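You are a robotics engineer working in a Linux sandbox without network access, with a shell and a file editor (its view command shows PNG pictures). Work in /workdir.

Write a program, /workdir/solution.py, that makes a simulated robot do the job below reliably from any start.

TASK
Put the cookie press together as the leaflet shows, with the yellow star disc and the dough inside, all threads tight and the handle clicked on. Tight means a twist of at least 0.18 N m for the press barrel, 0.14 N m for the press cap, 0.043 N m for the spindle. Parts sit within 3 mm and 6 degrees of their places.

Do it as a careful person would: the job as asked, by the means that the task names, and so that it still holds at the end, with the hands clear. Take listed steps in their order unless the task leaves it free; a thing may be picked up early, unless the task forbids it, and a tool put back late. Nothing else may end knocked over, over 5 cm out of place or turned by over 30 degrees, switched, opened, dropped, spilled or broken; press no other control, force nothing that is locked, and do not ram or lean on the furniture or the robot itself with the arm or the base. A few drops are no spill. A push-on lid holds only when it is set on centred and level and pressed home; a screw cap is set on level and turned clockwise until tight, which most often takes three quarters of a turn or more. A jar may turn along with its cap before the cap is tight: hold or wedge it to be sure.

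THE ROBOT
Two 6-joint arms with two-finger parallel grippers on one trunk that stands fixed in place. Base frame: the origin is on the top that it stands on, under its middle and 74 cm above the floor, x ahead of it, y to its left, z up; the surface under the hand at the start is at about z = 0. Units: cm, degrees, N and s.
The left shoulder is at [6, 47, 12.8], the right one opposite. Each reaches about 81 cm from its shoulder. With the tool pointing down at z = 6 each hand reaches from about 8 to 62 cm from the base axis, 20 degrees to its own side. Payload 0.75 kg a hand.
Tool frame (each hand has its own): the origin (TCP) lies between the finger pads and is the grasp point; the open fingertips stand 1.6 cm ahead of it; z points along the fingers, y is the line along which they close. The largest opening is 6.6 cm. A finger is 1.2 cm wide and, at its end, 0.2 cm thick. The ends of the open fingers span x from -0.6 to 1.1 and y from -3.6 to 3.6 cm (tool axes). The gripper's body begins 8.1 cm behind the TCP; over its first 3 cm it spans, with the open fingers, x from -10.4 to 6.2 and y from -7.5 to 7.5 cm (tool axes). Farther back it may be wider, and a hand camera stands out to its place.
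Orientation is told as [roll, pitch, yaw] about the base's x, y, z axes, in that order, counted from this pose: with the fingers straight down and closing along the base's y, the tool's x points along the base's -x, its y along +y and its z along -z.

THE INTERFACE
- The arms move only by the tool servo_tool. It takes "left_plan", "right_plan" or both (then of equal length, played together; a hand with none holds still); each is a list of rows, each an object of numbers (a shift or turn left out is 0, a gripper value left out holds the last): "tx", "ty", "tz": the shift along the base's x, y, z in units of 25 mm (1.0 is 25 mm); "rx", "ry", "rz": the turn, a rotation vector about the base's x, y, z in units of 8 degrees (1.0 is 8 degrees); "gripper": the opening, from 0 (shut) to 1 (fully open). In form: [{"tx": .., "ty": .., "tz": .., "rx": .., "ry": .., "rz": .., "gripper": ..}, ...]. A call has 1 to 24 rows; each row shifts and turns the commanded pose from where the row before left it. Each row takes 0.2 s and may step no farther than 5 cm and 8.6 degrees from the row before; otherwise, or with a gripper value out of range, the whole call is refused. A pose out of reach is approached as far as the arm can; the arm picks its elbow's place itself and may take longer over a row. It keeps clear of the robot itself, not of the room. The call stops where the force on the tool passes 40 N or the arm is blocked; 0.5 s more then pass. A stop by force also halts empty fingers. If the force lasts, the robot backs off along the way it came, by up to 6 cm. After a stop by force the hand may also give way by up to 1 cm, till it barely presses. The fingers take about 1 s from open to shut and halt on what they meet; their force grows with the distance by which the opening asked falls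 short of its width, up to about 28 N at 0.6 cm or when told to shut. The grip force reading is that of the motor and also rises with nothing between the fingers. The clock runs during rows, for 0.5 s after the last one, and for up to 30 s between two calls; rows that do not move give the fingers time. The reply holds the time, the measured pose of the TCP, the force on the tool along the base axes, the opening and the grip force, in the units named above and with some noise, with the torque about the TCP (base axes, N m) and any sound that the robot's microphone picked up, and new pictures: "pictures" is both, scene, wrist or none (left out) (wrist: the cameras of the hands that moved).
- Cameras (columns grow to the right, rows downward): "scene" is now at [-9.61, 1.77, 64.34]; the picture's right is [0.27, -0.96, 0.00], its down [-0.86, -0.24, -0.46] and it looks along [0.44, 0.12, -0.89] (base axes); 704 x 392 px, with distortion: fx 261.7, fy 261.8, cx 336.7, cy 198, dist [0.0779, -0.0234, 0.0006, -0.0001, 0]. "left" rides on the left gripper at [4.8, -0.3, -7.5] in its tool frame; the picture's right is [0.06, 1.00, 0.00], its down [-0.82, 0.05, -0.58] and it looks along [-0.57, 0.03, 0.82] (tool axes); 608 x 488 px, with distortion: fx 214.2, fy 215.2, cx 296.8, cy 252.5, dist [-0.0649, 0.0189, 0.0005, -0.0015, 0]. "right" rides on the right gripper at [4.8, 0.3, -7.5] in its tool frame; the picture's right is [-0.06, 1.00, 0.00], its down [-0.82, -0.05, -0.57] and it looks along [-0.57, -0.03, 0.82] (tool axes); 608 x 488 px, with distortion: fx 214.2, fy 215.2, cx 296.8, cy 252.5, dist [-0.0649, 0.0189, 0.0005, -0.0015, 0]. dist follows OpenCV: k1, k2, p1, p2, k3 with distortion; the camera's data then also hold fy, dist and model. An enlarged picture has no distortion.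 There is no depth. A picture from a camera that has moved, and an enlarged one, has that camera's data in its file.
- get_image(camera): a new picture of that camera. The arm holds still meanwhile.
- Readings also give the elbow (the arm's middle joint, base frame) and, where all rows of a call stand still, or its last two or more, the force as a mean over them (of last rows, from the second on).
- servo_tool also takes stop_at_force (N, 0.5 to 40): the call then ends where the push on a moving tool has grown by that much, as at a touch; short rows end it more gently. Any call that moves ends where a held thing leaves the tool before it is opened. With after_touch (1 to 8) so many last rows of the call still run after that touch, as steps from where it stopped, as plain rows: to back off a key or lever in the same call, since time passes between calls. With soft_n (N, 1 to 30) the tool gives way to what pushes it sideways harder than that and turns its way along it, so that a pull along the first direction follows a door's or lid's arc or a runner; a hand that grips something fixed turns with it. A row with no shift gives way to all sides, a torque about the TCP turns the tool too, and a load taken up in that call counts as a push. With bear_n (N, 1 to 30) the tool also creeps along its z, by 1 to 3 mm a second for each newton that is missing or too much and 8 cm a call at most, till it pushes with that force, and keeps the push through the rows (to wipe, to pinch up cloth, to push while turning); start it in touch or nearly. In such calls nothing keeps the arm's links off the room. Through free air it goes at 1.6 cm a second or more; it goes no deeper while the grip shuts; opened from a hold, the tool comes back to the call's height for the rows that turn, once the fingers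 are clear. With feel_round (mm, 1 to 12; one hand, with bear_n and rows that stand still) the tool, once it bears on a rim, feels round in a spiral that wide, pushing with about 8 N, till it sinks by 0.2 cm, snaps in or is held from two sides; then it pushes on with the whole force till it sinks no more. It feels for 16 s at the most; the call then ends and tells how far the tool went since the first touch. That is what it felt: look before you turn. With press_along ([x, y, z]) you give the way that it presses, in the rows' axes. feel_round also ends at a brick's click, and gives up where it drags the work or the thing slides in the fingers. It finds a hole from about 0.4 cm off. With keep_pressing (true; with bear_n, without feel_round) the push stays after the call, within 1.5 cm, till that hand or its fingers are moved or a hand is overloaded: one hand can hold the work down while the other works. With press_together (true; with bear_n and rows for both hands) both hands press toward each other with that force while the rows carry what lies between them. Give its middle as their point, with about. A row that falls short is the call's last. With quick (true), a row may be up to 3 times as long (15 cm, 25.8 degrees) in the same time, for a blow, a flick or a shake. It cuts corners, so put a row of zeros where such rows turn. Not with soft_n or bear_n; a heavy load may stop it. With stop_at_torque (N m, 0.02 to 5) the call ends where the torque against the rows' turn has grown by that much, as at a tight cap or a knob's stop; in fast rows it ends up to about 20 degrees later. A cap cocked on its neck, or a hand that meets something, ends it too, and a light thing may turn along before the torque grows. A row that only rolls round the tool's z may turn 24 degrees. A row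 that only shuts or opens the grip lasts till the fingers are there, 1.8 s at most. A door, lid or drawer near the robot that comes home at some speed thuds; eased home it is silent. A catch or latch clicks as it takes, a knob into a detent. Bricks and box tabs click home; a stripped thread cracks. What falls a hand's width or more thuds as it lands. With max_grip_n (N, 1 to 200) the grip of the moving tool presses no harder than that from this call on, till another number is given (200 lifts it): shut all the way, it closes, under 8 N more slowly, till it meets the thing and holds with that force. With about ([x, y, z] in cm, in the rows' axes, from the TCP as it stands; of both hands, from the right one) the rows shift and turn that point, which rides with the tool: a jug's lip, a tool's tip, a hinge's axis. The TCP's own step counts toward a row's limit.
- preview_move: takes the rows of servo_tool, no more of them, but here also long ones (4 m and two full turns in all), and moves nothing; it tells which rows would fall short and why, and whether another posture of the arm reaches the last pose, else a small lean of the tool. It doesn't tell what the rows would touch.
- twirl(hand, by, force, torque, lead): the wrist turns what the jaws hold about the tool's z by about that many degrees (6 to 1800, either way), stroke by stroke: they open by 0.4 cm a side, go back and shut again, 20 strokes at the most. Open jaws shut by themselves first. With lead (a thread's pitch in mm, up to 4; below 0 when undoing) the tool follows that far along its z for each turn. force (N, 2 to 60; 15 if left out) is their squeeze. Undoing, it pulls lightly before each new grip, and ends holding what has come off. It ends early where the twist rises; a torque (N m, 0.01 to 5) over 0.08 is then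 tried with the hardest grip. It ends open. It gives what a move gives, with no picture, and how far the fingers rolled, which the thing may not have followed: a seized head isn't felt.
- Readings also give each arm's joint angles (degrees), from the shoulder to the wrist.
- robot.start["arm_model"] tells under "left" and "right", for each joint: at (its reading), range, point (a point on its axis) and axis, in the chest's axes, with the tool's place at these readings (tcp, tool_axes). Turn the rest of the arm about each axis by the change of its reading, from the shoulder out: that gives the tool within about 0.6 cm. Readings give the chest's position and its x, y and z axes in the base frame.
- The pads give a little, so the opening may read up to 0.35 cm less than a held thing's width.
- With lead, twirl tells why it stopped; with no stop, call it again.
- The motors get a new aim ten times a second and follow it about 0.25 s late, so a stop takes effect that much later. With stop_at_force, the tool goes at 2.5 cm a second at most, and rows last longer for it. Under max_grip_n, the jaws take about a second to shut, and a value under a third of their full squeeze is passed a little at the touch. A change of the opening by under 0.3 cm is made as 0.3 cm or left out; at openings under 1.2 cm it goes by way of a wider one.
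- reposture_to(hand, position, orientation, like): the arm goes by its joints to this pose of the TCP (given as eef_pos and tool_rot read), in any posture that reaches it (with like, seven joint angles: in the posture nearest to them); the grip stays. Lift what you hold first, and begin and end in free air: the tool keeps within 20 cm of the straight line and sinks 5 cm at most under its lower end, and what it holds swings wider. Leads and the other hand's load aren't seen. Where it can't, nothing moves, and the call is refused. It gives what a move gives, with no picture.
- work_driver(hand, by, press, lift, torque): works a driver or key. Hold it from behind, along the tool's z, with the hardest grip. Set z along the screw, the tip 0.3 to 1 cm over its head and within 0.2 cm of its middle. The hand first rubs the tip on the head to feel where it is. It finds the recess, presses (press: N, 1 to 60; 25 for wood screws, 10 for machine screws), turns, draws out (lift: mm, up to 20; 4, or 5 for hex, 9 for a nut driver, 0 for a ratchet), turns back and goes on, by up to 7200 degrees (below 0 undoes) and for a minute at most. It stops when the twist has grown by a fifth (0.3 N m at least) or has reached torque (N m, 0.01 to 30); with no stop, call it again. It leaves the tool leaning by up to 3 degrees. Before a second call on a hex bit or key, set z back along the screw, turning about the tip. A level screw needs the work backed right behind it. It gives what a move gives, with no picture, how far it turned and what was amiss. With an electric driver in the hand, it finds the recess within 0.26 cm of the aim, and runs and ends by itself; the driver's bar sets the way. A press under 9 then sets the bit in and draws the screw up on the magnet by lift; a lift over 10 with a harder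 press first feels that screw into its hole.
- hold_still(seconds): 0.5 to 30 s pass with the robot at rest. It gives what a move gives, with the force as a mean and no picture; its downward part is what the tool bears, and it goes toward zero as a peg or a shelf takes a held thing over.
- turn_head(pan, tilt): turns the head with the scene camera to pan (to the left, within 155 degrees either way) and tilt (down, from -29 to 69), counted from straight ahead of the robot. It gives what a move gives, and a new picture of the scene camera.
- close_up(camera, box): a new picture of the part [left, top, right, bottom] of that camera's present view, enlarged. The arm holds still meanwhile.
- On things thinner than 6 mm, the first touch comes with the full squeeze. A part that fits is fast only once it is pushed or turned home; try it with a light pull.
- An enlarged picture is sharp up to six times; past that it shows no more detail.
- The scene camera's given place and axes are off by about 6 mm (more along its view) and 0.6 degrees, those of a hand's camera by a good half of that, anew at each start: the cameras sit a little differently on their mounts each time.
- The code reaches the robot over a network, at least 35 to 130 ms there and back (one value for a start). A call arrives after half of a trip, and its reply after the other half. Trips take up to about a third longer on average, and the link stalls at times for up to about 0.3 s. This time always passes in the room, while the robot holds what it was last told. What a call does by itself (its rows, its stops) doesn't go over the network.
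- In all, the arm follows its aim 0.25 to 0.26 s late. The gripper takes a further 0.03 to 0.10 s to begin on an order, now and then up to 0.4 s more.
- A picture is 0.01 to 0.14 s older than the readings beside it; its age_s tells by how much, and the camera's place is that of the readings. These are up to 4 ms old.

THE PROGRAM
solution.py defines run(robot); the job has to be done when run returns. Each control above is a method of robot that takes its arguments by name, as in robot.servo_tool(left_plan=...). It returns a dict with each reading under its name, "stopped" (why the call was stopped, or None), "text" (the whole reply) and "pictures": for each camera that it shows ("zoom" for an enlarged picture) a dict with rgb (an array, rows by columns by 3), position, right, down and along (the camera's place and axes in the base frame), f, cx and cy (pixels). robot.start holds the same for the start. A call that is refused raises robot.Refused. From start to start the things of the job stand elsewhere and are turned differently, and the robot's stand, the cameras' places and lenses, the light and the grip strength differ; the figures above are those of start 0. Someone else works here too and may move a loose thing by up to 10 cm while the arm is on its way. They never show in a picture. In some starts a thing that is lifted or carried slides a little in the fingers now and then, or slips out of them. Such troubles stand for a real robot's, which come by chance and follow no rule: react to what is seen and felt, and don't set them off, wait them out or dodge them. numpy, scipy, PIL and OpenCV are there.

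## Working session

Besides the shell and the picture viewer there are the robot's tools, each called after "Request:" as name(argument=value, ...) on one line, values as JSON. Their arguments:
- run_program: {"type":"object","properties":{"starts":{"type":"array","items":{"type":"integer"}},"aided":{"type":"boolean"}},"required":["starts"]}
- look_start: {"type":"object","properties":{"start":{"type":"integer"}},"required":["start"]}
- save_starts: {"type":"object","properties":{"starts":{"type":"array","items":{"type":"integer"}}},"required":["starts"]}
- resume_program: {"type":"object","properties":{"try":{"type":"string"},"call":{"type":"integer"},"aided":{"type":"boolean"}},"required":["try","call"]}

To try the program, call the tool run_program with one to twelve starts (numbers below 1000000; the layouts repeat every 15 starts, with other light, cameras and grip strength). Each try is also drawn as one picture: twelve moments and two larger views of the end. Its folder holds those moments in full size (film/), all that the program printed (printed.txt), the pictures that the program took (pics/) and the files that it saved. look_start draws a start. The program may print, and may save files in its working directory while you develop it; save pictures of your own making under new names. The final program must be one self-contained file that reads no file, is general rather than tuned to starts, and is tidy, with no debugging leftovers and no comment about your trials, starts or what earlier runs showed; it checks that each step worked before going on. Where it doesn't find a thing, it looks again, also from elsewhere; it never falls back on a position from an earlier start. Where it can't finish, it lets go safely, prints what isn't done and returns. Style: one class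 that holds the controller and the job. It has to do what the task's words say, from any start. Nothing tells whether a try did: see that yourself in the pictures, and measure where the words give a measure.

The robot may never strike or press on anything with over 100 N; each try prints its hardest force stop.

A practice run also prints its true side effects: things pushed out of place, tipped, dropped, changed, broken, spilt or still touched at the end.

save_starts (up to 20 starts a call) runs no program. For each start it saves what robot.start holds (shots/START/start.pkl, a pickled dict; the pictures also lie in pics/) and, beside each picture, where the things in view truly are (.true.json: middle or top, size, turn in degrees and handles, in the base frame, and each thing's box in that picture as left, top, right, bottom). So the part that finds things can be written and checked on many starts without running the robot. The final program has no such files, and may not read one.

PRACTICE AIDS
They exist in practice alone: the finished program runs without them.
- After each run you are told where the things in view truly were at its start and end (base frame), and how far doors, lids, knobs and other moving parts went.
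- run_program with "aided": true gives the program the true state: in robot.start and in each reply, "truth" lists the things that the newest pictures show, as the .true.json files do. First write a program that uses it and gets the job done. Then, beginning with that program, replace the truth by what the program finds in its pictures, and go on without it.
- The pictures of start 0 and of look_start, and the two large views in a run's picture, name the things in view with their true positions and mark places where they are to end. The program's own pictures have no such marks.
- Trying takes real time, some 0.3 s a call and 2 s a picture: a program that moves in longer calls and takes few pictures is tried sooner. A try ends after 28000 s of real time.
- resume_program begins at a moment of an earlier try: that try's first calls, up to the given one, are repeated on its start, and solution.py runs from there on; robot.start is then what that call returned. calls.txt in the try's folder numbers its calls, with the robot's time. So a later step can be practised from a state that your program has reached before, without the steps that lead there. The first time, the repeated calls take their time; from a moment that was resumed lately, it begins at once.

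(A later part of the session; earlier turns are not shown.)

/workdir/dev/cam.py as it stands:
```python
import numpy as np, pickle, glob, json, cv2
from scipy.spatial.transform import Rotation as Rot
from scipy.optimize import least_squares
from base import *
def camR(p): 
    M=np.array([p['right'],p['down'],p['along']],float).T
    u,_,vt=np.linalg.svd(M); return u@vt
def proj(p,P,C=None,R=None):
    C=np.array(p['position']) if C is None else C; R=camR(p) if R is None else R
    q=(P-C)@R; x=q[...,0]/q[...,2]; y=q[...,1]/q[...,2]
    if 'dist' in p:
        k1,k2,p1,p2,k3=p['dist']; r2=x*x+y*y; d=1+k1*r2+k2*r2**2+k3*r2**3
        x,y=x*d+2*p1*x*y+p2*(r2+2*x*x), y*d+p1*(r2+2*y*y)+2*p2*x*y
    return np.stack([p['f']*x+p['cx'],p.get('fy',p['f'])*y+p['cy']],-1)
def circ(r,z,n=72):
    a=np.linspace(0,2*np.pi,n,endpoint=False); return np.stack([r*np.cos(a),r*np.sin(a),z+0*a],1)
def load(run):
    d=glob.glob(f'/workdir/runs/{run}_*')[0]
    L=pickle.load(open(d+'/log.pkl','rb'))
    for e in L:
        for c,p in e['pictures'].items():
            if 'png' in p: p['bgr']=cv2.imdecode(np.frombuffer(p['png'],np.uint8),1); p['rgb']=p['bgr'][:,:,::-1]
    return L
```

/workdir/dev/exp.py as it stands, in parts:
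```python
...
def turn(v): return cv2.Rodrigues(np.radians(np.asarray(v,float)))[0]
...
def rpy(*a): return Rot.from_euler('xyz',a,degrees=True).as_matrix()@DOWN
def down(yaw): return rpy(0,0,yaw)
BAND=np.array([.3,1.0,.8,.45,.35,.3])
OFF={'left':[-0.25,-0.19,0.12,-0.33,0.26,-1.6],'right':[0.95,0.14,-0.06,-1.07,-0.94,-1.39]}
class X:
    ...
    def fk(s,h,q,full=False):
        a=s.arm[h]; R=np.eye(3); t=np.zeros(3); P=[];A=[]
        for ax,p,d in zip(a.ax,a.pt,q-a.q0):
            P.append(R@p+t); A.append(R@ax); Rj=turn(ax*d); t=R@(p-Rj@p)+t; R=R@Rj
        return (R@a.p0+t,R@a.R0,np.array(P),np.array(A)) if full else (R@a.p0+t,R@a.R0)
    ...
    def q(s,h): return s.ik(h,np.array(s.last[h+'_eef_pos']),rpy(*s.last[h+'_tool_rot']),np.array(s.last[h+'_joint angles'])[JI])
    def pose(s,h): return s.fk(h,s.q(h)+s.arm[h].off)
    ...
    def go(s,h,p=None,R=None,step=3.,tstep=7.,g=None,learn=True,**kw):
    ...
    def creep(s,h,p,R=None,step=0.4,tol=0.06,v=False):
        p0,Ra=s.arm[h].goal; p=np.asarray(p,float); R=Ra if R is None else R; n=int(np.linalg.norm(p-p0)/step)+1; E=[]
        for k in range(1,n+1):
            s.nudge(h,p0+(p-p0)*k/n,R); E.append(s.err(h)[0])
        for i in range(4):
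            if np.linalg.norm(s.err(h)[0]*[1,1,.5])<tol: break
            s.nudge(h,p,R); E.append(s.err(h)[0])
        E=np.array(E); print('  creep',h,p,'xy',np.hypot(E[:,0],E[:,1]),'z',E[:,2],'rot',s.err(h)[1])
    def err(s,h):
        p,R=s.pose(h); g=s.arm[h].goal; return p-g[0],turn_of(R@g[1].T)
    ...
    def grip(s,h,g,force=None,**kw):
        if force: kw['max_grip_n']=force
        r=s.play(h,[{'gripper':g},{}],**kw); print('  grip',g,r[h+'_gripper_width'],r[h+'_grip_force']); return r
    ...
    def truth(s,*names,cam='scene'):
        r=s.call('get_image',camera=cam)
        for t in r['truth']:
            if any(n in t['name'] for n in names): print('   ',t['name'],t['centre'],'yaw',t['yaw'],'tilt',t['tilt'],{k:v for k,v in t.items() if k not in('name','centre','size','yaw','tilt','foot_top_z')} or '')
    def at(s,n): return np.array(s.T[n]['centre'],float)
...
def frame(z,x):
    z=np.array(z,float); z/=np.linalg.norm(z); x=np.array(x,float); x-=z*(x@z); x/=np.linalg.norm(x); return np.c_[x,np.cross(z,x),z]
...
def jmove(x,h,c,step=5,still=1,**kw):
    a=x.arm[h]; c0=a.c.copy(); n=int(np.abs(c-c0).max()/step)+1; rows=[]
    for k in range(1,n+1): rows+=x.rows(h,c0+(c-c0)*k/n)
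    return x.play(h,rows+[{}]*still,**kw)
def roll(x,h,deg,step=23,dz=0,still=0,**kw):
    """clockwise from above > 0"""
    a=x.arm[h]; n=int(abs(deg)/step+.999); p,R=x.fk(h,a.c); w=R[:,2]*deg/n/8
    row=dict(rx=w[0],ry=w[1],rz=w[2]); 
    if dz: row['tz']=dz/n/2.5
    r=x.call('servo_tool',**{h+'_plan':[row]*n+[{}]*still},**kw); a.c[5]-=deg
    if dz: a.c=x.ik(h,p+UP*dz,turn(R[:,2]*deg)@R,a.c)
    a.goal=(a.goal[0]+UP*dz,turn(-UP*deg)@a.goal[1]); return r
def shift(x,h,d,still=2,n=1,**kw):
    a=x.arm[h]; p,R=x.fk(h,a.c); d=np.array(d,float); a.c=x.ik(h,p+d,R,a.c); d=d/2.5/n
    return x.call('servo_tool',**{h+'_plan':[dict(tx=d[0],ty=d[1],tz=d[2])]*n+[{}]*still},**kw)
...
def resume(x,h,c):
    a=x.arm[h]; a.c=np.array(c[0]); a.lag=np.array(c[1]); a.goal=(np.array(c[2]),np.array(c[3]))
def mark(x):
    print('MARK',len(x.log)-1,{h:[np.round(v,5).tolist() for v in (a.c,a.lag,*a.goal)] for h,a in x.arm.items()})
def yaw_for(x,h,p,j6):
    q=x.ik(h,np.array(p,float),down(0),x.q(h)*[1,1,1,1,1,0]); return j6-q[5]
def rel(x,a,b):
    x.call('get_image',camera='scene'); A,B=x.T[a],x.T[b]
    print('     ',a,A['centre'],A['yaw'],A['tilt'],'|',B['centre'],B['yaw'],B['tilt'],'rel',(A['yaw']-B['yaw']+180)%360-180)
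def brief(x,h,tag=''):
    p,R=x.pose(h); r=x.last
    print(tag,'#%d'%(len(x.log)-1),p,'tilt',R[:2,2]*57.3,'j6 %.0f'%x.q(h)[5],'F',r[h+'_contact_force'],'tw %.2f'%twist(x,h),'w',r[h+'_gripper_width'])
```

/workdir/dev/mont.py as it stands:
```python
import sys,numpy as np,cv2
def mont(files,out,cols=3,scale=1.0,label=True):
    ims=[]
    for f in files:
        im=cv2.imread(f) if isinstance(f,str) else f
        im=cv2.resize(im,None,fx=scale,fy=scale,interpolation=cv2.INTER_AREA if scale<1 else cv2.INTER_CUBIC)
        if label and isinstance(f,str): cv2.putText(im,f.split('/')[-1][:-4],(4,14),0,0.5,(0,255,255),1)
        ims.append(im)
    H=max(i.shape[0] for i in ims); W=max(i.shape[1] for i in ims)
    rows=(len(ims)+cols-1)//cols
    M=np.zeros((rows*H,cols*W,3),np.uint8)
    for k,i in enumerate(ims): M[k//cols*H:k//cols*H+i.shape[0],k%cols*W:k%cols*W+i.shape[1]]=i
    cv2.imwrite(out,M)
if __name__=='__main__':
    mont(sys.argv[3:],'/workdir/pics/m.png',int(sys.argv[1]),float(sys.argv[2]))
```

Request:
run_program(starts=[0], aided=true)

```text
start 0: the program crashed; ended at 173 s after 158 calls; force stops 7, the hardest at 102 N; side effects: none; picture: runs/016_start0/film.png
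truly, at the start (base frame, cm): press foot ring middle [16.3, 6.3, 1.4], turned -105.0 degrees; star disc middle [-0.5, 21.3, 2.4], turned -69.0 degrees; dough log middle [11.2, 30.2, 3.6], turned -85.0 degrees; piston middle [19.3, -5.3, 1.4], turned -88.0 degrees; press barrel middle [19.2, 19.3, 2.5], turned -171.0 degrees; press cap middle [4.5, -26.0, 1.3], turned -122.0 degrees; spindle middle [18.4, -12.6, 5.8], turned -94.0 degrees; press handle middle [30.5, -0.5, 1.2], turned -127.0 degrees; dough saucer middle [20.5, 33.0, 0.4], turned -90.0 degrees; leaflet middle [47.1, -15.8, 13.3], turned -90.0 degrees; flower disc middle [-0.6, 29.1, 2.4], turned -89.0 degrees; spindle block middle [18.4, -12.6, 1.8], turned -94.0 degrees
truly, at the end (base frame, cm): press foot ring middle [12.4, -1.0, 1.4], turned -105.0 degrees; star disc middle [12.5, -1.0, 1.6], turned -69.0 degrees; dough log middle [11.3, 30.2, 3.6], turned -84.0 degrees; piston middle [19.3, -5.3, 1.4], turned -88.0 degrees; press barrel middle [26.4, 19.2, 2.5], turned 96.0 degrees; press cap middle [4.5, -26.0, 1.3], turned -122.0 degrees; spindle middle [18.4, -12.6, 5.8], turned -94.0 degrees; press handle middle [30.5, -0.5, 1.2], turned -127.0 degrees; flower disc middle [-0.6, 29.1, 2.4], turned -89.0 degrees; disc board middle [-0.5, 21.3, 1.1], turned -89.0 degrees; ribbon disc middle [-0.3, 13.5, 2.4], turned -49.0 degrees; leaflet middle [47.1, -15.8, 13.3], turned -90.0 degrees; dough saucer middle [21.0, 31.4, 0.4], turned -89.0 degrees; spindle block middle [18.4, -12.6, 1.8], turned -94.0 degrees
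w 1 (row 1: joint 6 at its end (1 is at the shoulder); short by 3.4 cm and 3.0 degrees) | stops so far: 7, the hardest at 102 N
  creep left [ -1.69 -21.33  12.1 ] xy [ 0.17  0.15  0.21  0.06  0.14  0.17  0.09  0.01  0.14  0.05  0.11  0.06  0.13  0.1   0.07  0.16  0.09  0.06  0.04  0.11  0.1   0.07  0.08  0.08  0.1   0.02
  0.06  0.19  0.43  1.99  5.3   6.89  7.25  7.59  7.95  8.3   8.66  9.02  9.39 11.18  9.04  9.41  9.79 82.14 81.92 69.45  0.    0.    0.    0.   69.87 82.95
  0.   78.35 82.18 86.   83.69 71.86  0.   72.91  0.   48.74 46.94 47.6  47.59 47.93] z [ -0.15   0.02  -0.03   0.01  -0.01  -0.05  -0.02   0.07  -0.06   0.     0.02  -0.05   0.05  -0.05  -0.03   0.06  -0.06   0.09  -0.09  -0.07   0.04  -0.02
  -0.08  -0.     0.08  -0.04  -0.    -0.06  -1.03  -1.02  -1.69  -2.21  -2.2   -2.17  -2.15  -2.13  -2.11  -2.08  -2.06  -0.84   3.46   3.49   3.49  -1.8
  22.41  20.07   0.     0.     0.     0.   -10.61   1.89   0.     6.2    6.81   6.39   6.64  -2.13   0.     0.05   0.    15.41  13.83  12.88  12.88  13.29] rot [ 8.71 71.84 26.2 ]
    press foot ring [12.4, -1.0, 1.4] yaw -105.0 tilt 0 
    press barrel [26.4, 19.2, 2.5] yaw 96.0 tilt 90 
 #155 [-13.93  25.01  25.39] tilt [-53.82  -7.78] j6 175 F [-1.8, -8.2, 1.1] tw -0.00 w 0.0
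  #156 servo_tool: None stops so far: 7, the hardest at 102 N
 #156 [-13.92  25.11  25.24] tilt [-53.81  -7.63] j6 175 F [0.1, -5.3, 2.3] tw -0.01 w 0.0
  #157 servo_tool: None stops so far: 7, the hardest at 102 N
 #157 [-13.93  25.2   25.03] tilt [-53.84  -7.62] j6 174 F [0.8, -3.2, 4.4] tw -0.06 w 0.0
Traceback (most recent call last):
  File "solution.py", line 138, in run
    try: job(x)
         ~~~^^^
  File "solution.py", line 196, in job
    roll(x,h,80,step=10,dz=-0.3*80/360); brief(x,h); rel(x,'press barrel','press foot ring')
    ~~~~^^^^^^^^^^^^^^^^^^^^^^^^^^^^^^^
  File "solution.py", line 150, in roll
    r=x.call('servo_tool',**{h+'_plan':[row]*n+[{}]*still},**kw); a.c[5]-=deg
  File "solution.py", line 32, in call
    r=getattr(s.r,name)(**kw)
Refused: row 1 steps farther than a row can; nothing moved
```

```bash
cd /workdir; cat runs/016_start0/printed.txt | cut -c1-200 | head -42
```

```text
  creep left [16.3  6.3  3. ] xy [0.11 0.06 0.12 0.05 0.07 0.06 0.07 0.1  0.09 0.1  0.05] z [-0.03 -0.02 -0.14 -0.01 -0.02 -0.04  0.02 -0.   -0.11 -0.06 -0.06] rot [-0.05 -0.24  0.08]
  grip 0 5.76 17.1
  creep left [12.5 -1.   3. ] xy [0.14 0.13 0.07 0.07 0.07 0.07 0.07] z [-0.01  0.06 -0.06 -0.06 -0.06 -0.06 -0.06] rot [-0.18  0.12  0.02]
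  grip 1 6.6 0.0
    press foot ring [12.4, -1.0, 1.4] yaw -105.0 tilt 0 
  creep left [-0.5 21.3  3.8] xy [0.07 0.08 0.05 0.05 0.06 0.04] z [-0.02 -0.01  0.01 -0.08  0.03  0.05] rot [0.11 0.11 0.44]
  grip 0 4.8 13.6
    star disc [12.4, -1.1, 7.8] yaw -69.0 tilt 1 
[-0.12 -0.04 -1.32]
  creep left [12.52 -0.96  4.45] xy [0.1  0.09 0.04 0.12 0.04] z [ 0.02 -0.09 -0.17 -0.09 -0.06] rot [-0.19  0.31 -0.17]
  grip 0.9 5.91 0.1
    press foot ring [12.4, -1.0, 1.4] yaw -105.0 tilt 0 
    star disc [12.5, -1.0, 1.6] yaw -69.0 tilt 0 
  creep left [19.2 19.3  2.7] xy [0.02 0.04 0.05 0.09 0.04 0.03] z [ 0.07 -0.1   0.06 -0.04 -0.21  0.01] rot [-0.1   0.19 -0.23]
  grip 0 0.0 21.7
    press barrel [26.4, 19.2, 2.5] yaw 96.0 tilt 90 
  creep left [19.2 19.3  5.2] xy [0.08 0.05 0.08 0.09 0.09 0.03] z [-0.01  0.12  0.08 -0.08  0.06 -0.06] rot [ 0.15 -0.09  0.33]
    press barrel [26.4, 19.2, 2.5] yaw 96.0 tilt 90 
  grip 1 6.6 0.1
    press barrel [26.4, 19.2, 2.5] yaw 96.0 tilt 90 
    press barrel [26.4, 19.2, 2.5] yaw 96.0 tilt 90 
  creep left [26.4 19.2  9.5] xy [0.17 0.05 0.04 0.1  0.11 0.09 0.13 0.17] z [ 0.2  -0.05  0.05 -0.   -0.14 -0.15 -0.13 -0.13] rot [-0.07 -0.23 -0.6 ]
  grip 0 0.0 21.9
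    press barrel [26.4, 19.2, 2.5] yaw 96.0 tilt 90 
    press barrel [26.4, 19.2, 2.5] yaw 96.0 tilt 90 
 #87 left p [12.31 -1.13 13.66] e [-0.09 -0.13  0.16] [-0.64 -0.04  0.25] j6 162.0 F [0.4, 1.5, 3.0] T [-0.04, 0.09, -0.01] w 0.0 22.3
[ 14.09  20.33 -11.16]
  #119 servo_tool: None left hand out of reach, approached as far as the arm can: row 1 (row 1: the arm would meet the robot's body; short by 2.7 cm and 0.0 degrees)
  #120 servo_tool: None left hand out of reach, approached as far as the arm can: row 1 (row 1: the arm would meet the robot's body; short by 4.2 cm and 0.0 degrees)
  #121 servo_tool: None left hand out of reach, approached as far as the arm can: row 1 (row 1: the arm would meet the robot's body; short by 4.0 cm and 0.0 degrees)
  #122 servo_tool: None left hand out of reach, approached as far as the arm can: row 1 (row 1: the arm would meet the robot's body; short by 4.6 cm and 0.0 degrees)
  #123 servo_tool: None left hand out of reach, approached as far as the arm can: row 1 (row 1: the arm would meet the robot's body; short by 4.0 cm and 0.0 degrees)
  #124 servo_tool: None left hand out of reach, approached as far as the arm can: row 1 (row 1: the arm would meet the robot's body; short by 4.6 cm and 0.0 degrees)
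  #125 servo_tool: None left hand out of reach, approached as far as the arm can: row 1 (row 1: the arm would meet the robot's body; short by 3.6 cm and 0.0 degrees)
  #126 servo_tool: None left hand out of reach, approached as far as the arm can: row 1 (row 1: the arm would meet the robot's body; short by 4.4 cm and 0.0 degrees)
  #128 servo_tool: None left hand out of reach, approached as far as the arm can: row 2 (row 2: the arm is stretched; short by 2.9 cm and 0.0 degrees)
  #129 servo_tool: None left hand out of reach, approached as far as the arm can: row 1 (row 1: the arm is stretched; short by 4.5 cm and 0.0 degrees)
  #130 servo_tool: None left hand out of reach, approached as far as the arm can: row 1 (row 1: the arm is stretched; short by 4.7 cm and 0.0 degrees)
  #134 servo_tool: stopped in row 9 (left hand): the force on the tool passed its limit at 102 N (the readings are from after the stop); the commanded pose is now the measured one stops so far: 1, the
  #135 servo_tool: stopped in row 3 (left hand): the force on the tool passed its limit at 46 N (the readings are from after the stop); the commanded pose is now the measured one stops so far: 2, the 
  #136 servo_tool: stopped in row 3 (left hand): the force on the tool passed its limit at 57 N (the readings are from after the stop); the commanded pose is now the measured one stops so far: 3, the 
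  #137 servo_tool: stopped in row 4 (left hand): the force on the tool passed its limit at 43 N (the readings are from after the stop); the commanded pose is now the measured one left hand out of reac
```

```bash
cd /workdir; ls runs/016_start0/film runs/016_start0/pics | head -40; sed -n 40,62p runs/016_start0/calls.txt; cd dev; python3 - <<'EOF'
from cam import *
L=load('016')
for i,e in enumerate(L[:70]):
    for t in e.get('truth') or []:
        if t['name'] in('press barrel','dough saucer'): print(i,e['time_s'],t['name'],t['centre'],t['yaw'])
EOF
```

```text
runs/016_start0/film:
00_0s.png
01_17s.png
02_31s.png
03_46s.png
04_62s.png
05_73s.png
06_85s.png
07_95s.png
08_112s.png
09_133s.png
10_160s.png
11_173s.png

runs/016_start0/pics:
000_left.json
000_left.png
000_right.json
000_right.png
000_scene.json
000_scene.png
027_scene.json
027_scene.png
042_scene.json
042_scene.png
052_scene.json
052_scene.png
067_scene.json
067_scene.png
076_scene.json
076_scene.png
078_scene.json
078_scene.png
082_scene.json
082_scene.png
094_scene.json
094_scene.png
099_scene.json
099_scene.png
177_scene.json
40 44.6 s servo_tool
41 45.4 s servo_tool
42 46.2 s servo_tool
43 48.2 s servo_tool
44 49.8 s servo_tool
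45 49.8 s get_image
46 52.2 s servo_tool
47 54.4 s servo_tool
48 55.6 s servo_tool
49 56.4 s servo_tool
50 57.2 s servo_tool
51 58.0 s servo_tool
52 58.7 s servo_tool
53 59.5 s servo_tool
54 60.3 s servo_tool
55 62.1 s servo_tool
56 63.4 s servo_tool
57 66.8 s servo_tool
58 66.9 s get_image
59 68.1 s servo_tool
60 68.9 s servo_tool
61 69.7 s servo_tool
62 70.4 s servo_tool
0 0.0 press barrel [19.2, 19.3, 2.5] -171.0
0 0.0 dough saucer [20.5, 33.0, 0.4] -90.0
1 3.7 press barrel [19.2, 19.3, 2.5] -171.0
1 3.7 dough saucer [20.5, 33.0, 0.4] -90.0
2 5.2 press barrel [19.2, 19.3, 2.5] -171.0
2 5.2 dough saucer [20.5, 33.0, 0.4] -90.0
3 6.0 press barrel [19.2, 19.3, 2.5] -171.0
3 6.0 dough saucer [20.5, 33.0, 0.4] -90.0
4 6.8 press barrel [19.2, 19.3, 2.5] -171.0
4 6.8 dough saucer [20.5, 33.0, 0.4] -90.0
5 7.6 press barrel [19.2, 19.3, 2.5] -171.0
5 7.6 dough saucer [20.5, 33.0, 0.4] -90.0
6 8.3 press barrel [19.2, 19.3, 2.5] -171.0
6 8.3 dough saucer [20.5, 33.0, 0.4] -90.0
7 9.1 press barrel [19.2, 19.3, 2.5] -171.0
7 9.1 dough saucer [20.5, 33.0, 0.4] -90.0
8 9.9 press barrel [19.2, 19.3, 2.5] -171.0
8 9.9 dough saucer [20.5, 33.0, 0.4] -90.0
9 10.7 press barrel [19.2, 19.3, 2.5] -171.0
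9 10.7 dough saucer [20.5, 33.0, 0.4] -90.0
10 11.4 press barrel [19.2, 19.3, 2.5] -171.0
10 11.4 dough saucer [20.5, 33.0, 0.4] -90.0
11 12.2 press barrel [19.2, 19.3, 2.5] -171.0
11 12.2 dough saucer [20.5, 33.0, 0.4] -90.0
12 13.0 press barrel [19.2, 19.3, 2.5] -171.0
12 13.0 dough saucer [20.5, 33.0, 0.4] -90.0
13 13.8 press barrel [19.2, 19.3, 2.5] -171.0
13 13.8 dough saucer [20.5, 33.0, 0.4] -90.0
14 15.7 press barrel [19.2, 19.3, 2.5] -171.0
14 15.7 dough saucer [20.5, 33.0, 0.4] -90.0
15 16.8 press barrel [19.2, 19.3, 2.5] -171.0
15 16.8 dough saucer [20.5, 33.0, 0.4] -90.0
16 18.2 press barrel [19.2, 19.3, 2.5] -171.0
16 18.2 dough saucer [20.5, 33.0, 0.4] -90.0
17 19.2 press barrel [19.2, 19.3, 2.5] -171.0
17 19.2 dough saucer [20.5, 33.0, 0.4] -90.0
18 20.0 press barrel [19.2, 19.3, 2.5] -171.0
18 20.0 dough saucer [20.5, 33.0, 0.4] -90.0
19 20.8 press barrel [19.2, 19.3, 2.5] -171.0
19 20.8 dough saucer [20.5, 33.0, 0.4] -90.0
20 21.5 press barrel [19.2, 19.3, 2.5] -171.0
20 21.5 dough saucer [20.5, 33.0, 0.4] -90.0
21 23.2 press barrel [19.2, 19.3, 2.5] -171.0
21 23.2 dough saucer [20.5, 33.0, 0.4] -90.0
22 25.0 press barrel [19.2, 19.3, 2.5] -171.0
22 25.0 dough saucer [20.5, 33.0, 0.4] -90.0Traceback (most recent call last):
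  File "<stdin>", line 5, in <module>
KeyError: 'time_s'
```

View /workdir/runs/016_start0/film.png

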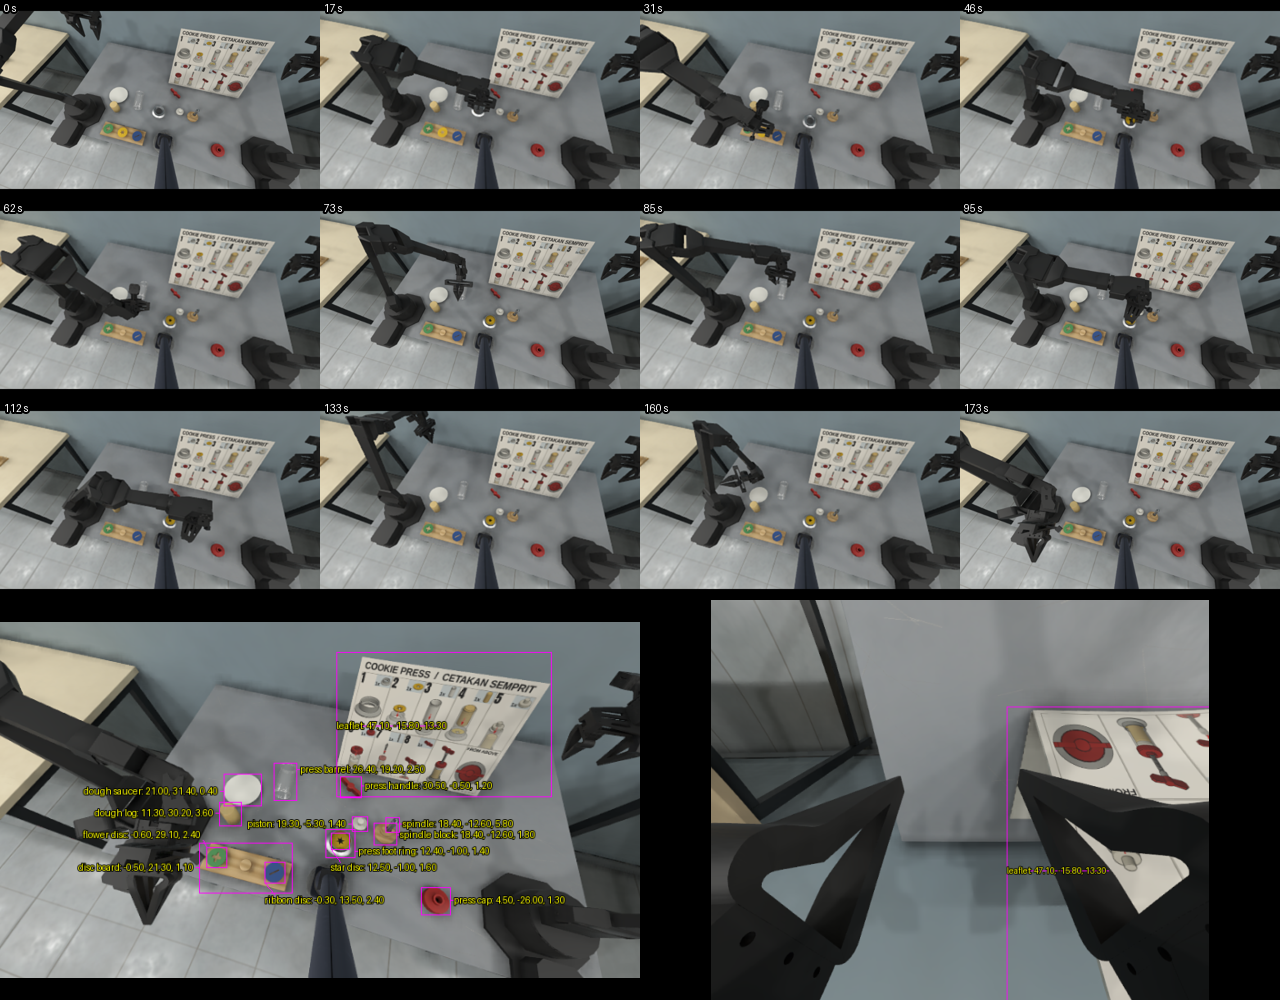

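```bash
cd /workdir/dev; python3 - <<'EOF'
from cam import *
L=load('016'); last={}
for i,e in enumerate(L[:160]):
    for t in e.get('truth') or []:
        if t['name'] in('press barrel','dough saucer'):
            v=(t['centre'],t['yaw'])
            if last.get(t['name'])!=v: print(i,e['name'],e.get('time_s'),t['name'],v,e.get('left_eef_pos'))
            last[t['name']]=v
for i in range(45,59): print(i,L[i]['name'],L[i].get('time_s'),L[i].get('left_eef_pos'),L[i].get('left_tool_rot'),L[i].get('left_contact_force'),[l for l in L[i]['text'].split('\n') if 'sound' in l or 'heard' in l])
EOF
cd ..; python3 dev/mont.py 2 1 runs/016_start0/film/03_46s.png runs/016_start0/film/04_62s.png runs/016_start0/film/05_73s.png runs/016_start0/pics/052_scene.png
```

```text
0 start 0.0 press barrel ([19.2, 19.3, 2.5], -171.0) [31.67, 42.41, 30.09]
0 start 0.0 dough saucer ([20.5, 33.0, 0.4], -90.0) [31.67, 42.41, 30.09]
48 servo_tool 55.6 press barrel ([26.4, 19.2, 2.5], 96.0) [18.93, 19.1, 6.3]
149 servo_tool 164.4 dough saucer ([21.0, 31.4, 0.4], -89.0) [23.92, 33.52, 1.63]
45 get_image None None None None []
46 servo_tool 52.2 [19.13, 18.75, 14.45] [-1.0, -0.3, 10.6] [4.6, -9.9, 2.9] []
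47 servo_tool 54.4 [16.25, 18.79, 11.32] [-1.7, -44.0, 11.0] [0.4, -0.6, 3.1] []
48 servo_tool 55.6 [18.93, 19.1, 6.3] [-1.8, -44.7, 11.1] [-1.4, -2.2, 5.0] []
49 servo_tool 56.4 [18.98, 19.2, 5.47] [-1.5, -44.6, 11.0] [-0.9, -2.0, 4.1] []
50 servo_tool 57.2 [18.96, 19.22, 4.35] [-1.4, -44.5, 11.0] [-0.1, -2.7, 5.3] []
51 servo_tool 58.0 [18.97, 19.14, 3.56] [-1.5, -44.5, 11.0] [-0.4, -1.9, 4.7] []
52 servo_tool 58.7 [19.05, 19.26, 2.51] [-1.9, -44.9, 12.2] [0.0, -2.5, 5.0] []
53 servo_tool 59.5 [18.94, 19.2, 2.34] [-1.2, -44.5, 10.7] [-1.5, -9.4, -4.8] []
54 servo_tool 60.3 [18.99, 19.17, 2.56] [-1.7, -44.4, 11.0] [0.0, -9.1, -6.4] []
55 servo_tool 62.1 [18.99, 19.23, 2.67] [-1.8, -44.5, 11.1] [-1.1, -6.4, -4.6] []
56 servo_tool 63.4 [19.05, 19.42, 11.28] [-1.2, -44.7, 10.8] [0.9, -0.2, -6.4] []
57 servo_tool 66.8 [19.15, 19.21, 12.61] [1.5, 44.7, 10.7] [-7.7, 6.2, -0.7] []
58 get_image None None None None []
```

View /workdir/pics/m.png

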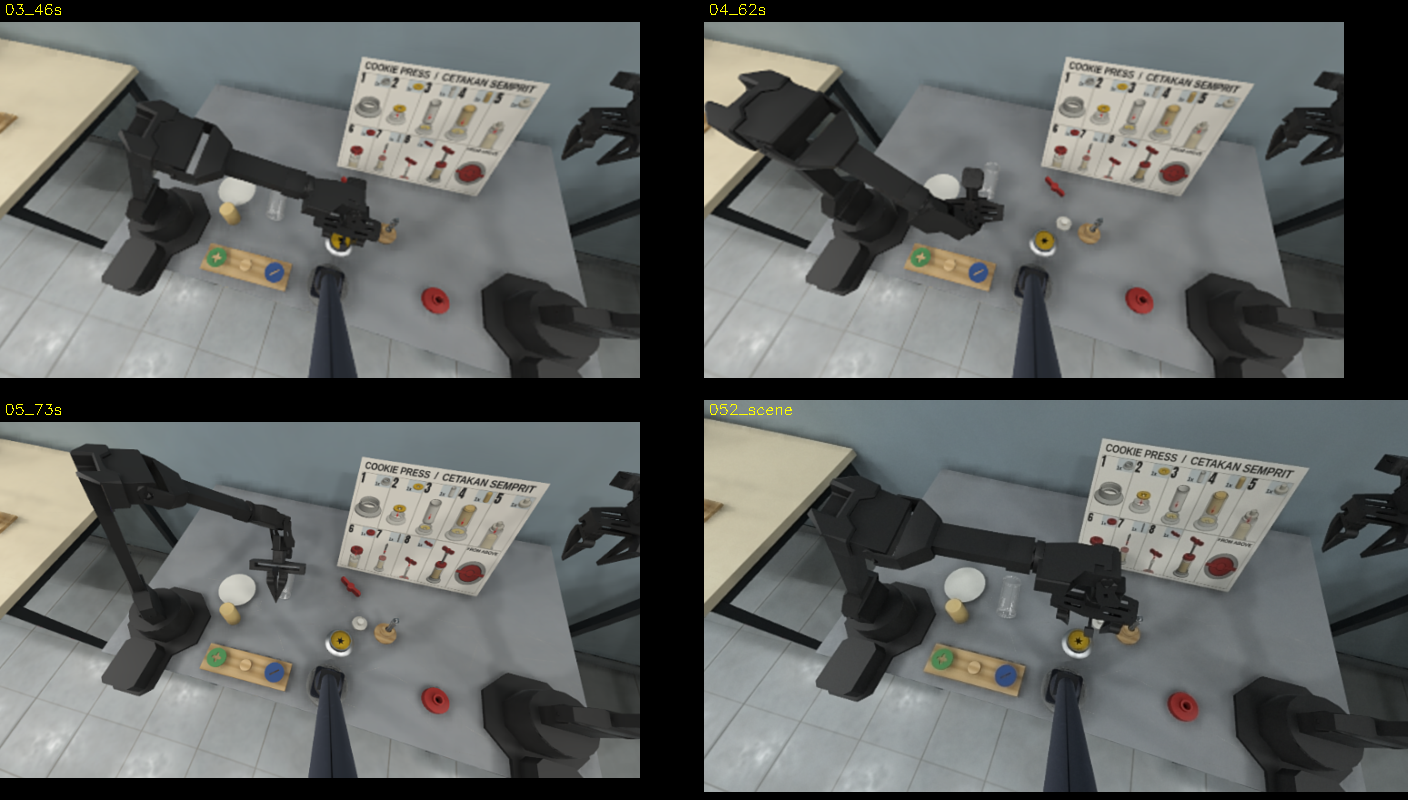

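```bash
cd /workdir; python3 - <<'EOF'
s=open('dev/exp.py').read()
s=s.replace("""        return r
    def save(s)""","""        if 'out of reach' in r['text'] or 'passed its limit' in r['text']: raise RuntimeError('guard')
        return r
    def save(s)""")
s=s.replace("""E=np.array(E); print('  creep',h,p,'xy',np.hypot(E[:,0],E[:,1]),'z',E[:,2],'rot',s.err(h)[1])""","""E=np.array(E); print('  creep',h,p,'xy max %.2f'%np.hypot(E[:,0],E[:,1]).max(),*s.err(h))""")
s+='''
def pick(x,h,name,z,R,force,width,above=2.5,high=16,opening=1,step=.5):
    for k in range(3):
        x.truth(name); c=x.at(name); x.go(h,(c[0],c[1],high),R,g=opening); x.go(h,(c[0],c[1],z+above)); x.truth(name)
        if np.linalg.norm(x.at(name)-c)>.3: x.go(h,(c[0],c[1],high)); continue
        x.creep(h,(c[0],c[1],z),step=step); r=x.grip(h,0,force)
        assert abs(r[h+'_gripper_width']-width)<.5
        return c
def carry(x,h,name,to,z,R=None):
    x.go(h,(*x.arm[h].goal[0][:2],z)); x.go(h,(to[0],to[1],z),R); x.truth(name); o=x.at(name)-x.pose(h)[0]; print('  in hand',o); assert np.hypot(*o[:2])<1
    return o
'''
open('dev/exp.py','w').write(s)
EOF
cat dev/exp.py > solution.py; cat >> solution.py <<'EOF'
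def job(x):
    h='left'; S=np.array([12.5,-1,0])
    pick(x,h,'press foot ring',3.0,down(0),20,5.8); carry(x,h,'press foot ring',S,6)
    x.go(h,S+UP*4); x.creep(h,S+UP*3.0); x.grip(h,1); x.go(h,S+UP*16); x.go(h,(12,10,16)); x.truth('ring'); ring=x.at('press foot ring')
    pick(x,h,'star disc',3.8,down(0),15,4.8); x.go(h,(0,21,14)); x.go(h,(12,10,14)); o=carry(x,h,'star disc',ring,14); ring=x.at('press foot ring')
    x.go(h,(ring[0]-o[0],ring[1]-o[1],6)); x.creep(h,(ring[0]-o[0],ring[1]-o[1],4.45)); x.grip(h,0.9); x.go(h,(ring[0],ring[1],14),g=1); x.truth('star','ring'); ring=x.at('press foot ring')
    a=np.array([np.cos(np.radians(9)),np.sin(np.radians(9)),0]); al=np.radians(45)
    Rg=frame(-UP*np.cos(al)+a*np.sin(al),-UP)
    b=x.at('press barrel'); x.go(h,(b[0],b[1],14),down(9)); 
    pick(x,h,'press barrel',2.7,Rg,28,4.9,above=3.5,high=13,step=1); b=x.at('press barrel')
    x.go(h,b+UP*9)
    Rv=turn(np.cross(a,-UP)*90)@Rg; b=np.array([19.2,19.3,2.5])
    x.go(h,b+UP*10,Rv); x.truth('barrel')
    x.go(h,(b[0],b[1],7)); x.creep(h,(b[0],b[1],5.2)); x.truth('barrel')
    x.grip(h,1); x.truth('barrel')
    x.go(h,np.array((b[0],b[1],5.2))-Rv[:,2]*6); x.go(h,x.arm[h].goal[0]+UP*8)
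    pick(x,h,'press barrel',9.5,down(0),200,4.9,above=3.5,high=17,step=1)
    ring=x.at('press foot ring'); o=carry(x,h,'press barrel',ring,14.5,down(yaw_for(x,h,ring+UP*12,160))); ring=x.at('press foot ring')
    x.creep(h,(ring[0]-o[0],ring[1]-o[1],12.1)); x.truth('barrel','ring'); brief(x,h)
    for k in range(2): shift(x,h,(0,0,-.25)); brief(x,h)
    for k in range(2):
        for i in range(4):
            roll(x,h,80,step=8,dz=-0.3*80/360); brief(x,h); rel(x,'press barrel','press foot ring')
        x.grip(h,1); z=x.pose(h)[0][2]; shift(x,h,(0,0,.5)); roll(x,h,-320); brief(x,h); x.truth('barrel'); b=x.at('press barrel')
        x.creep(h,(b[0],b[1],b[2]+4.3)); x.grip(h,0,200); brief(x,h); rel(x,'press barrel','press foot ring')
        for k in range(2): shift(x,h,(0,0,-.25)); brief(x,h)
    mark(x)
EOF
```

```text
(no output)
```

Request:
run_program(starts=[0], aided=true)

```text
start 0: the program ran to its end; ended at 157 s after 150 calls; force stops 0; side effects: press barrel is still touched; picture: runs/017_start0/film.png
truly, at the start (base frame, cm): press foot ring middle [16.3, 6.3, 1.4], turned -105.0 degrees; star disc middle [-0.5, 21.3, 2.4], turned -69.0 degrees; dough log middle [11.2, 30.2, 3.6], turned -85.0 degrees; piston middle [19.3, -5.3, 1.4], turned -88.0 degrees; press barrel middle [19.2, 19.3, 2.5], turned -171.0 degrees; press cap middle [4.5, -26.0, 1.3], turned -122.0 degrees; spindle middle [18.4, -12.6, 5.8], turned -94.0 degrees; press handle middle [30.5, -0.5, 1.2], turned -127.0 degrees; dough saucer middle [20.5, 33.0, 0.4], turned -90.0 degrees; leaflet middle [47.1, -15.8, 13.3], turned -90.0 degrees; flower disc middle [-0.6, 29.1, 2.4], turned -89.0 degrees; spindle block middle [18.4, -12.6, 1.8],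 turned -94.0 degrees
truly, at the end (base frame, cm): press foot ring middle [12.8, -1.8, 1.4], turned 171.0 degrees; dough log middle [11.2, 30.2, 3.6], turned -85.0 degrees; press barrel middle [12.8, -1.8, 7.3], turned 170.0 degrees; press cap middle [4.5, -26.0, 1.3], turned -122.0 degrees; spindle middle [18.4, -12.6, 5.8], turned -94.0 degrees; press handle middle [30.5, -0.5, 1.2], turned -127.0 degrees; spindle block middle [18.4, -12.6, 1.8], turned -94.0 degrees; ribbon disc middle [-0.3, 13.5, 2.4], turned -49.0 degrees; disc board middle [-0.5, 21.3, 1.1], turned -89.0 degrees; leaflet middle [47.1, -15.8, 13.3], turned -90.0 degrees; flower disc middle [-0.6, 29.1, 2.4], turned -89.0 degrees; dough saucer middle [20.5, 33.0, 0.4], turned -90.0 degrees
0 1 rel -48.0
  grip 1 6.6 0.2
 #121 [12.64 -0.99 11.86] tilt [ 0.32 -0.18] j6 161 F [-1.2, 0.9, -3.8] tw -0.04 w 6.6
    press barrel [12.7, -1.5, 7.6] yaw 128.0 tilt 0 
  creep left [12.7 -1.5 11.9] xy max 0.19 [-0.04 -0.03 -0.03] [ 0.05 -0.16  0.04]
  grip 0 4.89 27.8
 #128 [12.74 -1.5  11.85] tilt [0.18 0.15] j6 162 F [-1.3, 9.5, 0.0] tw 0.02 w 4.89
      press barrel [12.7, -1.5, 7.6] 128.0 0 | [12.7, -1.5, 1.4] 176.0 0 rel -48.0
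 #130 [12.74 -1.5  11.85] tilt [0.18 0.15] j6 162 F [-1.6, 7.2, 0.6] tw 0.04 w 4.89
 #131 [12.75 -1.56 11.87] tilt [ 0.14 -0.04] j6 161 F [-0.2, -0.5, 7.3] tw -0.03 w 4.89
 #132 [12.73 -1.69 11.8 ] tilt [ 0.4  -0.47] j6 82 F [1.0, -11.3, 11.0] tw 0.04 w 4.89
      press barrel [12.7, -1.7, 7.5] 49.0 0 | [12.7, -1.7, 1.4] 173.0 0 rel -124.0
 #134 [12.75 -1.78 11.73] tilt [ 0.47 -0.75] j6 3 F [-0.4, 4.7, 2.9] tw 0.00 w 4.86
      press barrel [12.7, -1.8, 7.5] -31.0 0 | [12.8, -1.8, 1.4] 171.0 0 rel 158.0
 #136 [12.82 -1.75 11.64] tilt [ 0.45 -0.77] j6 -78 F [-1.2, 6.3, 1.5] tw 0.08 w 4.86
      press barrel [12.7, -1.8, 7.4] -110.0 0 | [12.8, -1.8, 1.4] 171.0 0 rel 79.0
 #138 [12.75 -1.81 11.55] tilt [ 0.2  -0.98] j6 -158 F [0.5, -3.2, 6.2] tw 0.06 w 4.86
      press barrel [12.7, -1.8, 7.4] 170.0 0 | [12.7, -1.8, 1.4] 171.0 0 rel -1.0
  grip 1 6.57 0.1
 #142 [12.78 -1.45 11.48] tilt [0.22 0.35] j6 161 F [-1.3, 5.3, 0.2] tw -0.01 w 6.57
    press barrel [12.8, -1.8, 7.3] yaw 170.0 tilt 0 
  creep left [12.8 -1.8 11.6] xy max 0.12 [ 0.03  0.02 -0.05] [ 0.02 -0.36  0.14]
  grip 0 4.89 28.0
 #147 [12.79 -1.84 11.67] tilt [ 0.15 -0.04] j6 162 F [-1.6, 10.0, -0.7] tw 0.01 w 4.89
      press barrel [12.8, -1.8, 7.3] 170.0 0 | [12.8, -1.8, 1.4] 171.0 0 rel -1.0
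 #149 [12.8  -1.86 11.66] tilt [ 0.15 -0.04] j6 162 F [-1.7, 11.0, 0.3] tw 0.07 w 4.89
 #150 [12.8  -1.88 11.66] tilt [ 0.23 -0.16] j6 162 F [-1.9, 9.9, 4.3] tw 0.00 w 4.89
MARK 150 {'left': [[82.33845, 28.47578, 69.62632, -0.06254, 80.297, 161.73006], [[-0.18221, -1.32532, -1.46379, -0.11081, 0.33617, -0.41137], [0.05779, -0.3031, -0.82379, 0.24919, 0.61617, -0.17137]], [12.8, -1.8, 11.6], [[-0.21205, -0.97726, 0.0], [-0.97726, 0.21205, 0.0], [0.0, 0.0, -1.0]]], 'right': [[0.10201, -4.40447, 99.17584, 0.00257, 85.27184, 0.05518], [[-0.20824, -1.08799, -0.50848, -0.12697, -0.27881, -0.21621], [0.09176, -0.08799, 0.29152, 0.32303, 0.07119, 0.08379]], [39.8916, -46.74814, 20.25062], [[-0.99909, -0.04266, 0.00146], [-0.04268, 0.99888, -0.02024], [-0.00059, -0.02029, -0.99979]]]}
```

```bash
cd /workdir; cat runs/017_start0/printed.txt | cut -c1-170 | sed -n 12,56p
```

```text
    star disc [-0.5, 21.3, 2.4] yaw -69.0 tilt 0 
    star disc [-0.5, 21.3, 2.4] yaw -69.0 tilt 0 
  creep left [-0.5 21.3  3.8] xy max 0.09 [ 0.02  0.02 -0.06] [ 0.21  0.21 -0.07]
  grip 0 4.8 13.4
    star disc [12.3, -1.1, 12.6] yaw -69.0 tilt 0 
  in hand [-0.14  0.01 -1.23]
  creep left [12.64 -1.11  4.45] xy max 0.27 [ 0.04  0.05 -0.15] [ 0.12  0.02 -0.07]
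  grip 0.9 5.91 0.0
    press foot ring [12.5, -1.1, 1.4] yaw -104.0 tilt 0 
    star disc [12.5, -1.0, 1.6] yaw -69.0 tilt 0 
    press barrel [19.2, 19.3, 2.5] yaw -171.0 tilt 90 
    press barrel [19.2, 19.3, 2.5] yaw -171.0 tilt 90 
  creep left [19.2 19.3  2.7] xy max 0.13 [0.01 0.06 0.01] [-0.16  0.08  0.  ]
  grip 0 4.83 27.6
    press barrel [19.1, 19.4, 12.6] yaw 8.0 tilt 1 
  creep left [19.2 19.3  5.2] xy max 0.06 [-0.04  0.02  0.06] [0.04 0.1  0.1 ]
    press barrel [19.0, 19.3, 5.3] yaw 9.0 tilt 1 
  grip 1 6.6 0.1
    press barrel [19.0, 19.4, 5.3] yaw 8.0 tilt 0 
    press barrel [19.0, 19.4, 5.3] yaw 8.0 tilt 0 
    press barrel [19.0, 19.4, 5.3] yaw 8.0 tilt 0 
  creep left [19.  19.4  9.5] xy max 0.12 [-0.04  0.04  0.02] [-0.11 -0.1  -0.1 ]
  grip 0 4.83 27.6
    press barrel [12.1, -1.2, 10.5] yaw 86.0 tilt 0 
  in hand [-0.04 -0.08 -4.07]
  creep left [12.54 -1.02 12.1 ] xy max 0.26 [ 0.1  -0.    0.16] [ 0.04 -0.26  0.04]
    press foot ring [12.5, -1.1, 1.4] yaw -104.0 tilt 0 
    press barrel [12.6, -1.0, 8.2] yaw 87.0 tilt 1 
 #108 [12.63 -1.02 12.26] tilt [0.26 0.04] j6 162 F [-1.4, 4.5, -6.2] tw -0.01 w 4.83
 #109 [12.63 -1.06 12.25] tilt [ 0.32 -0.18] j6 162 F [0.7, -2.8, -1.4] tw 0.01 w 4.83
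 #110 [12.68 -1.23 12.27] tilt [ 0.35 -0.59] j6 162 F [1.3, -10.2, 1.9] tw -0.01 w 4.83
 #111 [12.69 -1.19 12.15] tilt [ 0.3  -0.57] j6 82 F [0.0, -4.1, 0.6] tw 0.00 w 4.83
      press barrel [12.7, -1.3, 8.1] 7.0 1 | [12.5, -1.1, 1.4] -104.0 0 rel 111.0
 #113 [12.76 -1.17 11.97] tilt [ 0.55 -0.64] j6 2 F [1.9, -10.8, 1.2] tw 0.03 w 4.83
      press barrel [12.7, -1.2, 7.9] -73.0 1 | [12.5, -1.1, 1.4] -104.0 0 rel 31.0
 #115 [12.59 -1.22 11.76] tilt [ 0.26 -0.84] j6 -78 F [-0.2, -1.9, -2.5] tw 0.01 w 4.83
      press barrel [12.6, -1.3, 7.7] -152.0 1 | [12.7, -1.4, 1.4] -126.0 1 rel -26.0
 #117 [12.65 -1.24 11.76] tilt [ 0.27 -0.93] j6 -158 F [0.3, -3.4, -1.1] tw -0.01 w 4.83
      press barrel [12.6, -1.3, 7.7] 128.0 1 | [12.7, -1.5, 1.5] 176.0 1 rel -48.0
  grip 1 6.6 0.2
 #121 [12.64 -0.99 11.86] tilt [ 0.32 -0.18] j6 161 F [-1.2, 0.9, -3.8] tw -0.04 w 6.6
    press barrel [12.7, -1.5, 7.6] yaw 128.0 tilt 0 
  creep left [12.7 -1.5 11.9] xy max 0.19 [-0.04 -0.03 -0.03] [ 0.05 -0.16  0.04]
  grip 0 4.89 27.8
 #128 [12.74 -1.5  11.85] tilt [0.18 0.15] j6 162 F [-1.3, 9.5, 0.0] tw 0.02 w 4.89
```

```bash
cd /workdir; cat >> dev/exp.py <<'EOF'
KP=np.array([43,265,227,10,37,10.4])
def give(x,h,F):
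    p,R,P,A=x.fk(h,x.q(h)+x.arm[h].off,True); return np.degrees(np.cross(A,(p-P)/100)@np.array(F,float)/KP)
def sink(x,h,dz):
    p,R,P,A=x.fk(h,x.q(h)+x.arm[h].off,True); J=np.vstack([np.cross(A,p-P).T*np.pi/180,A.T]); return np.linalg.solve(J,[0,0,-dz,0,0,0])
def push(x,h,n,still=2): return jmove(x,h,x.arm[h].c+give(x,h,(0,0,-n)),step=.7,still=still)
def jroll(x,h,deg,lead=0,step=8,still=0):
    a=x.arm[h]; d=sink(x,h,lead*deg/360); d[5]-=deg; a.goal=(a.goal[0]-UP*lead*deg/360,turn(-UP*deg)@a.goal[1]); return jmove(x,h,a.c+d,step=step,still=still)
def resume_all(x,M):
    for h,c in M.items(): resume(x,h,c)
EOF
cat dev/exp.py > solution.py; (echo -n "M="; grep MARK runs/017_start0/printed.txt | cut -d' ' -f3-) >> solution.py; cat >> solution.py <<'EOF'
def job(x):
    h='left'; resume_all(x,M); a=x.arm[h]; brief(x,h)
    a.c=x.q(h)+a.lag.mean(0); resume(x,h,M[h]); jmove(x,h,x.q(h)+a.lag.mean(0),still=2); brief(x,h,'mid')
    for k in range(3): push(x,h,4); brief(x,h,'push')
    for i in range(4): jroll(x,h,60,.3); brief(x,h); rel(x,'press barrel','press foot ring')
    for k in range(4): push(x,h,4); brief(x,h,'push')
    for i in range(16): jroll(x,h,5,.3,still=2); brief(x,h); rel(x,'press barrel','press foot ring')
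    push(x,h,-28); brief(x,h); x.grip(h,1); rel(x,'press barrel','press foot ring')
    mark(x)
EOF
```

```text
(no output)
```

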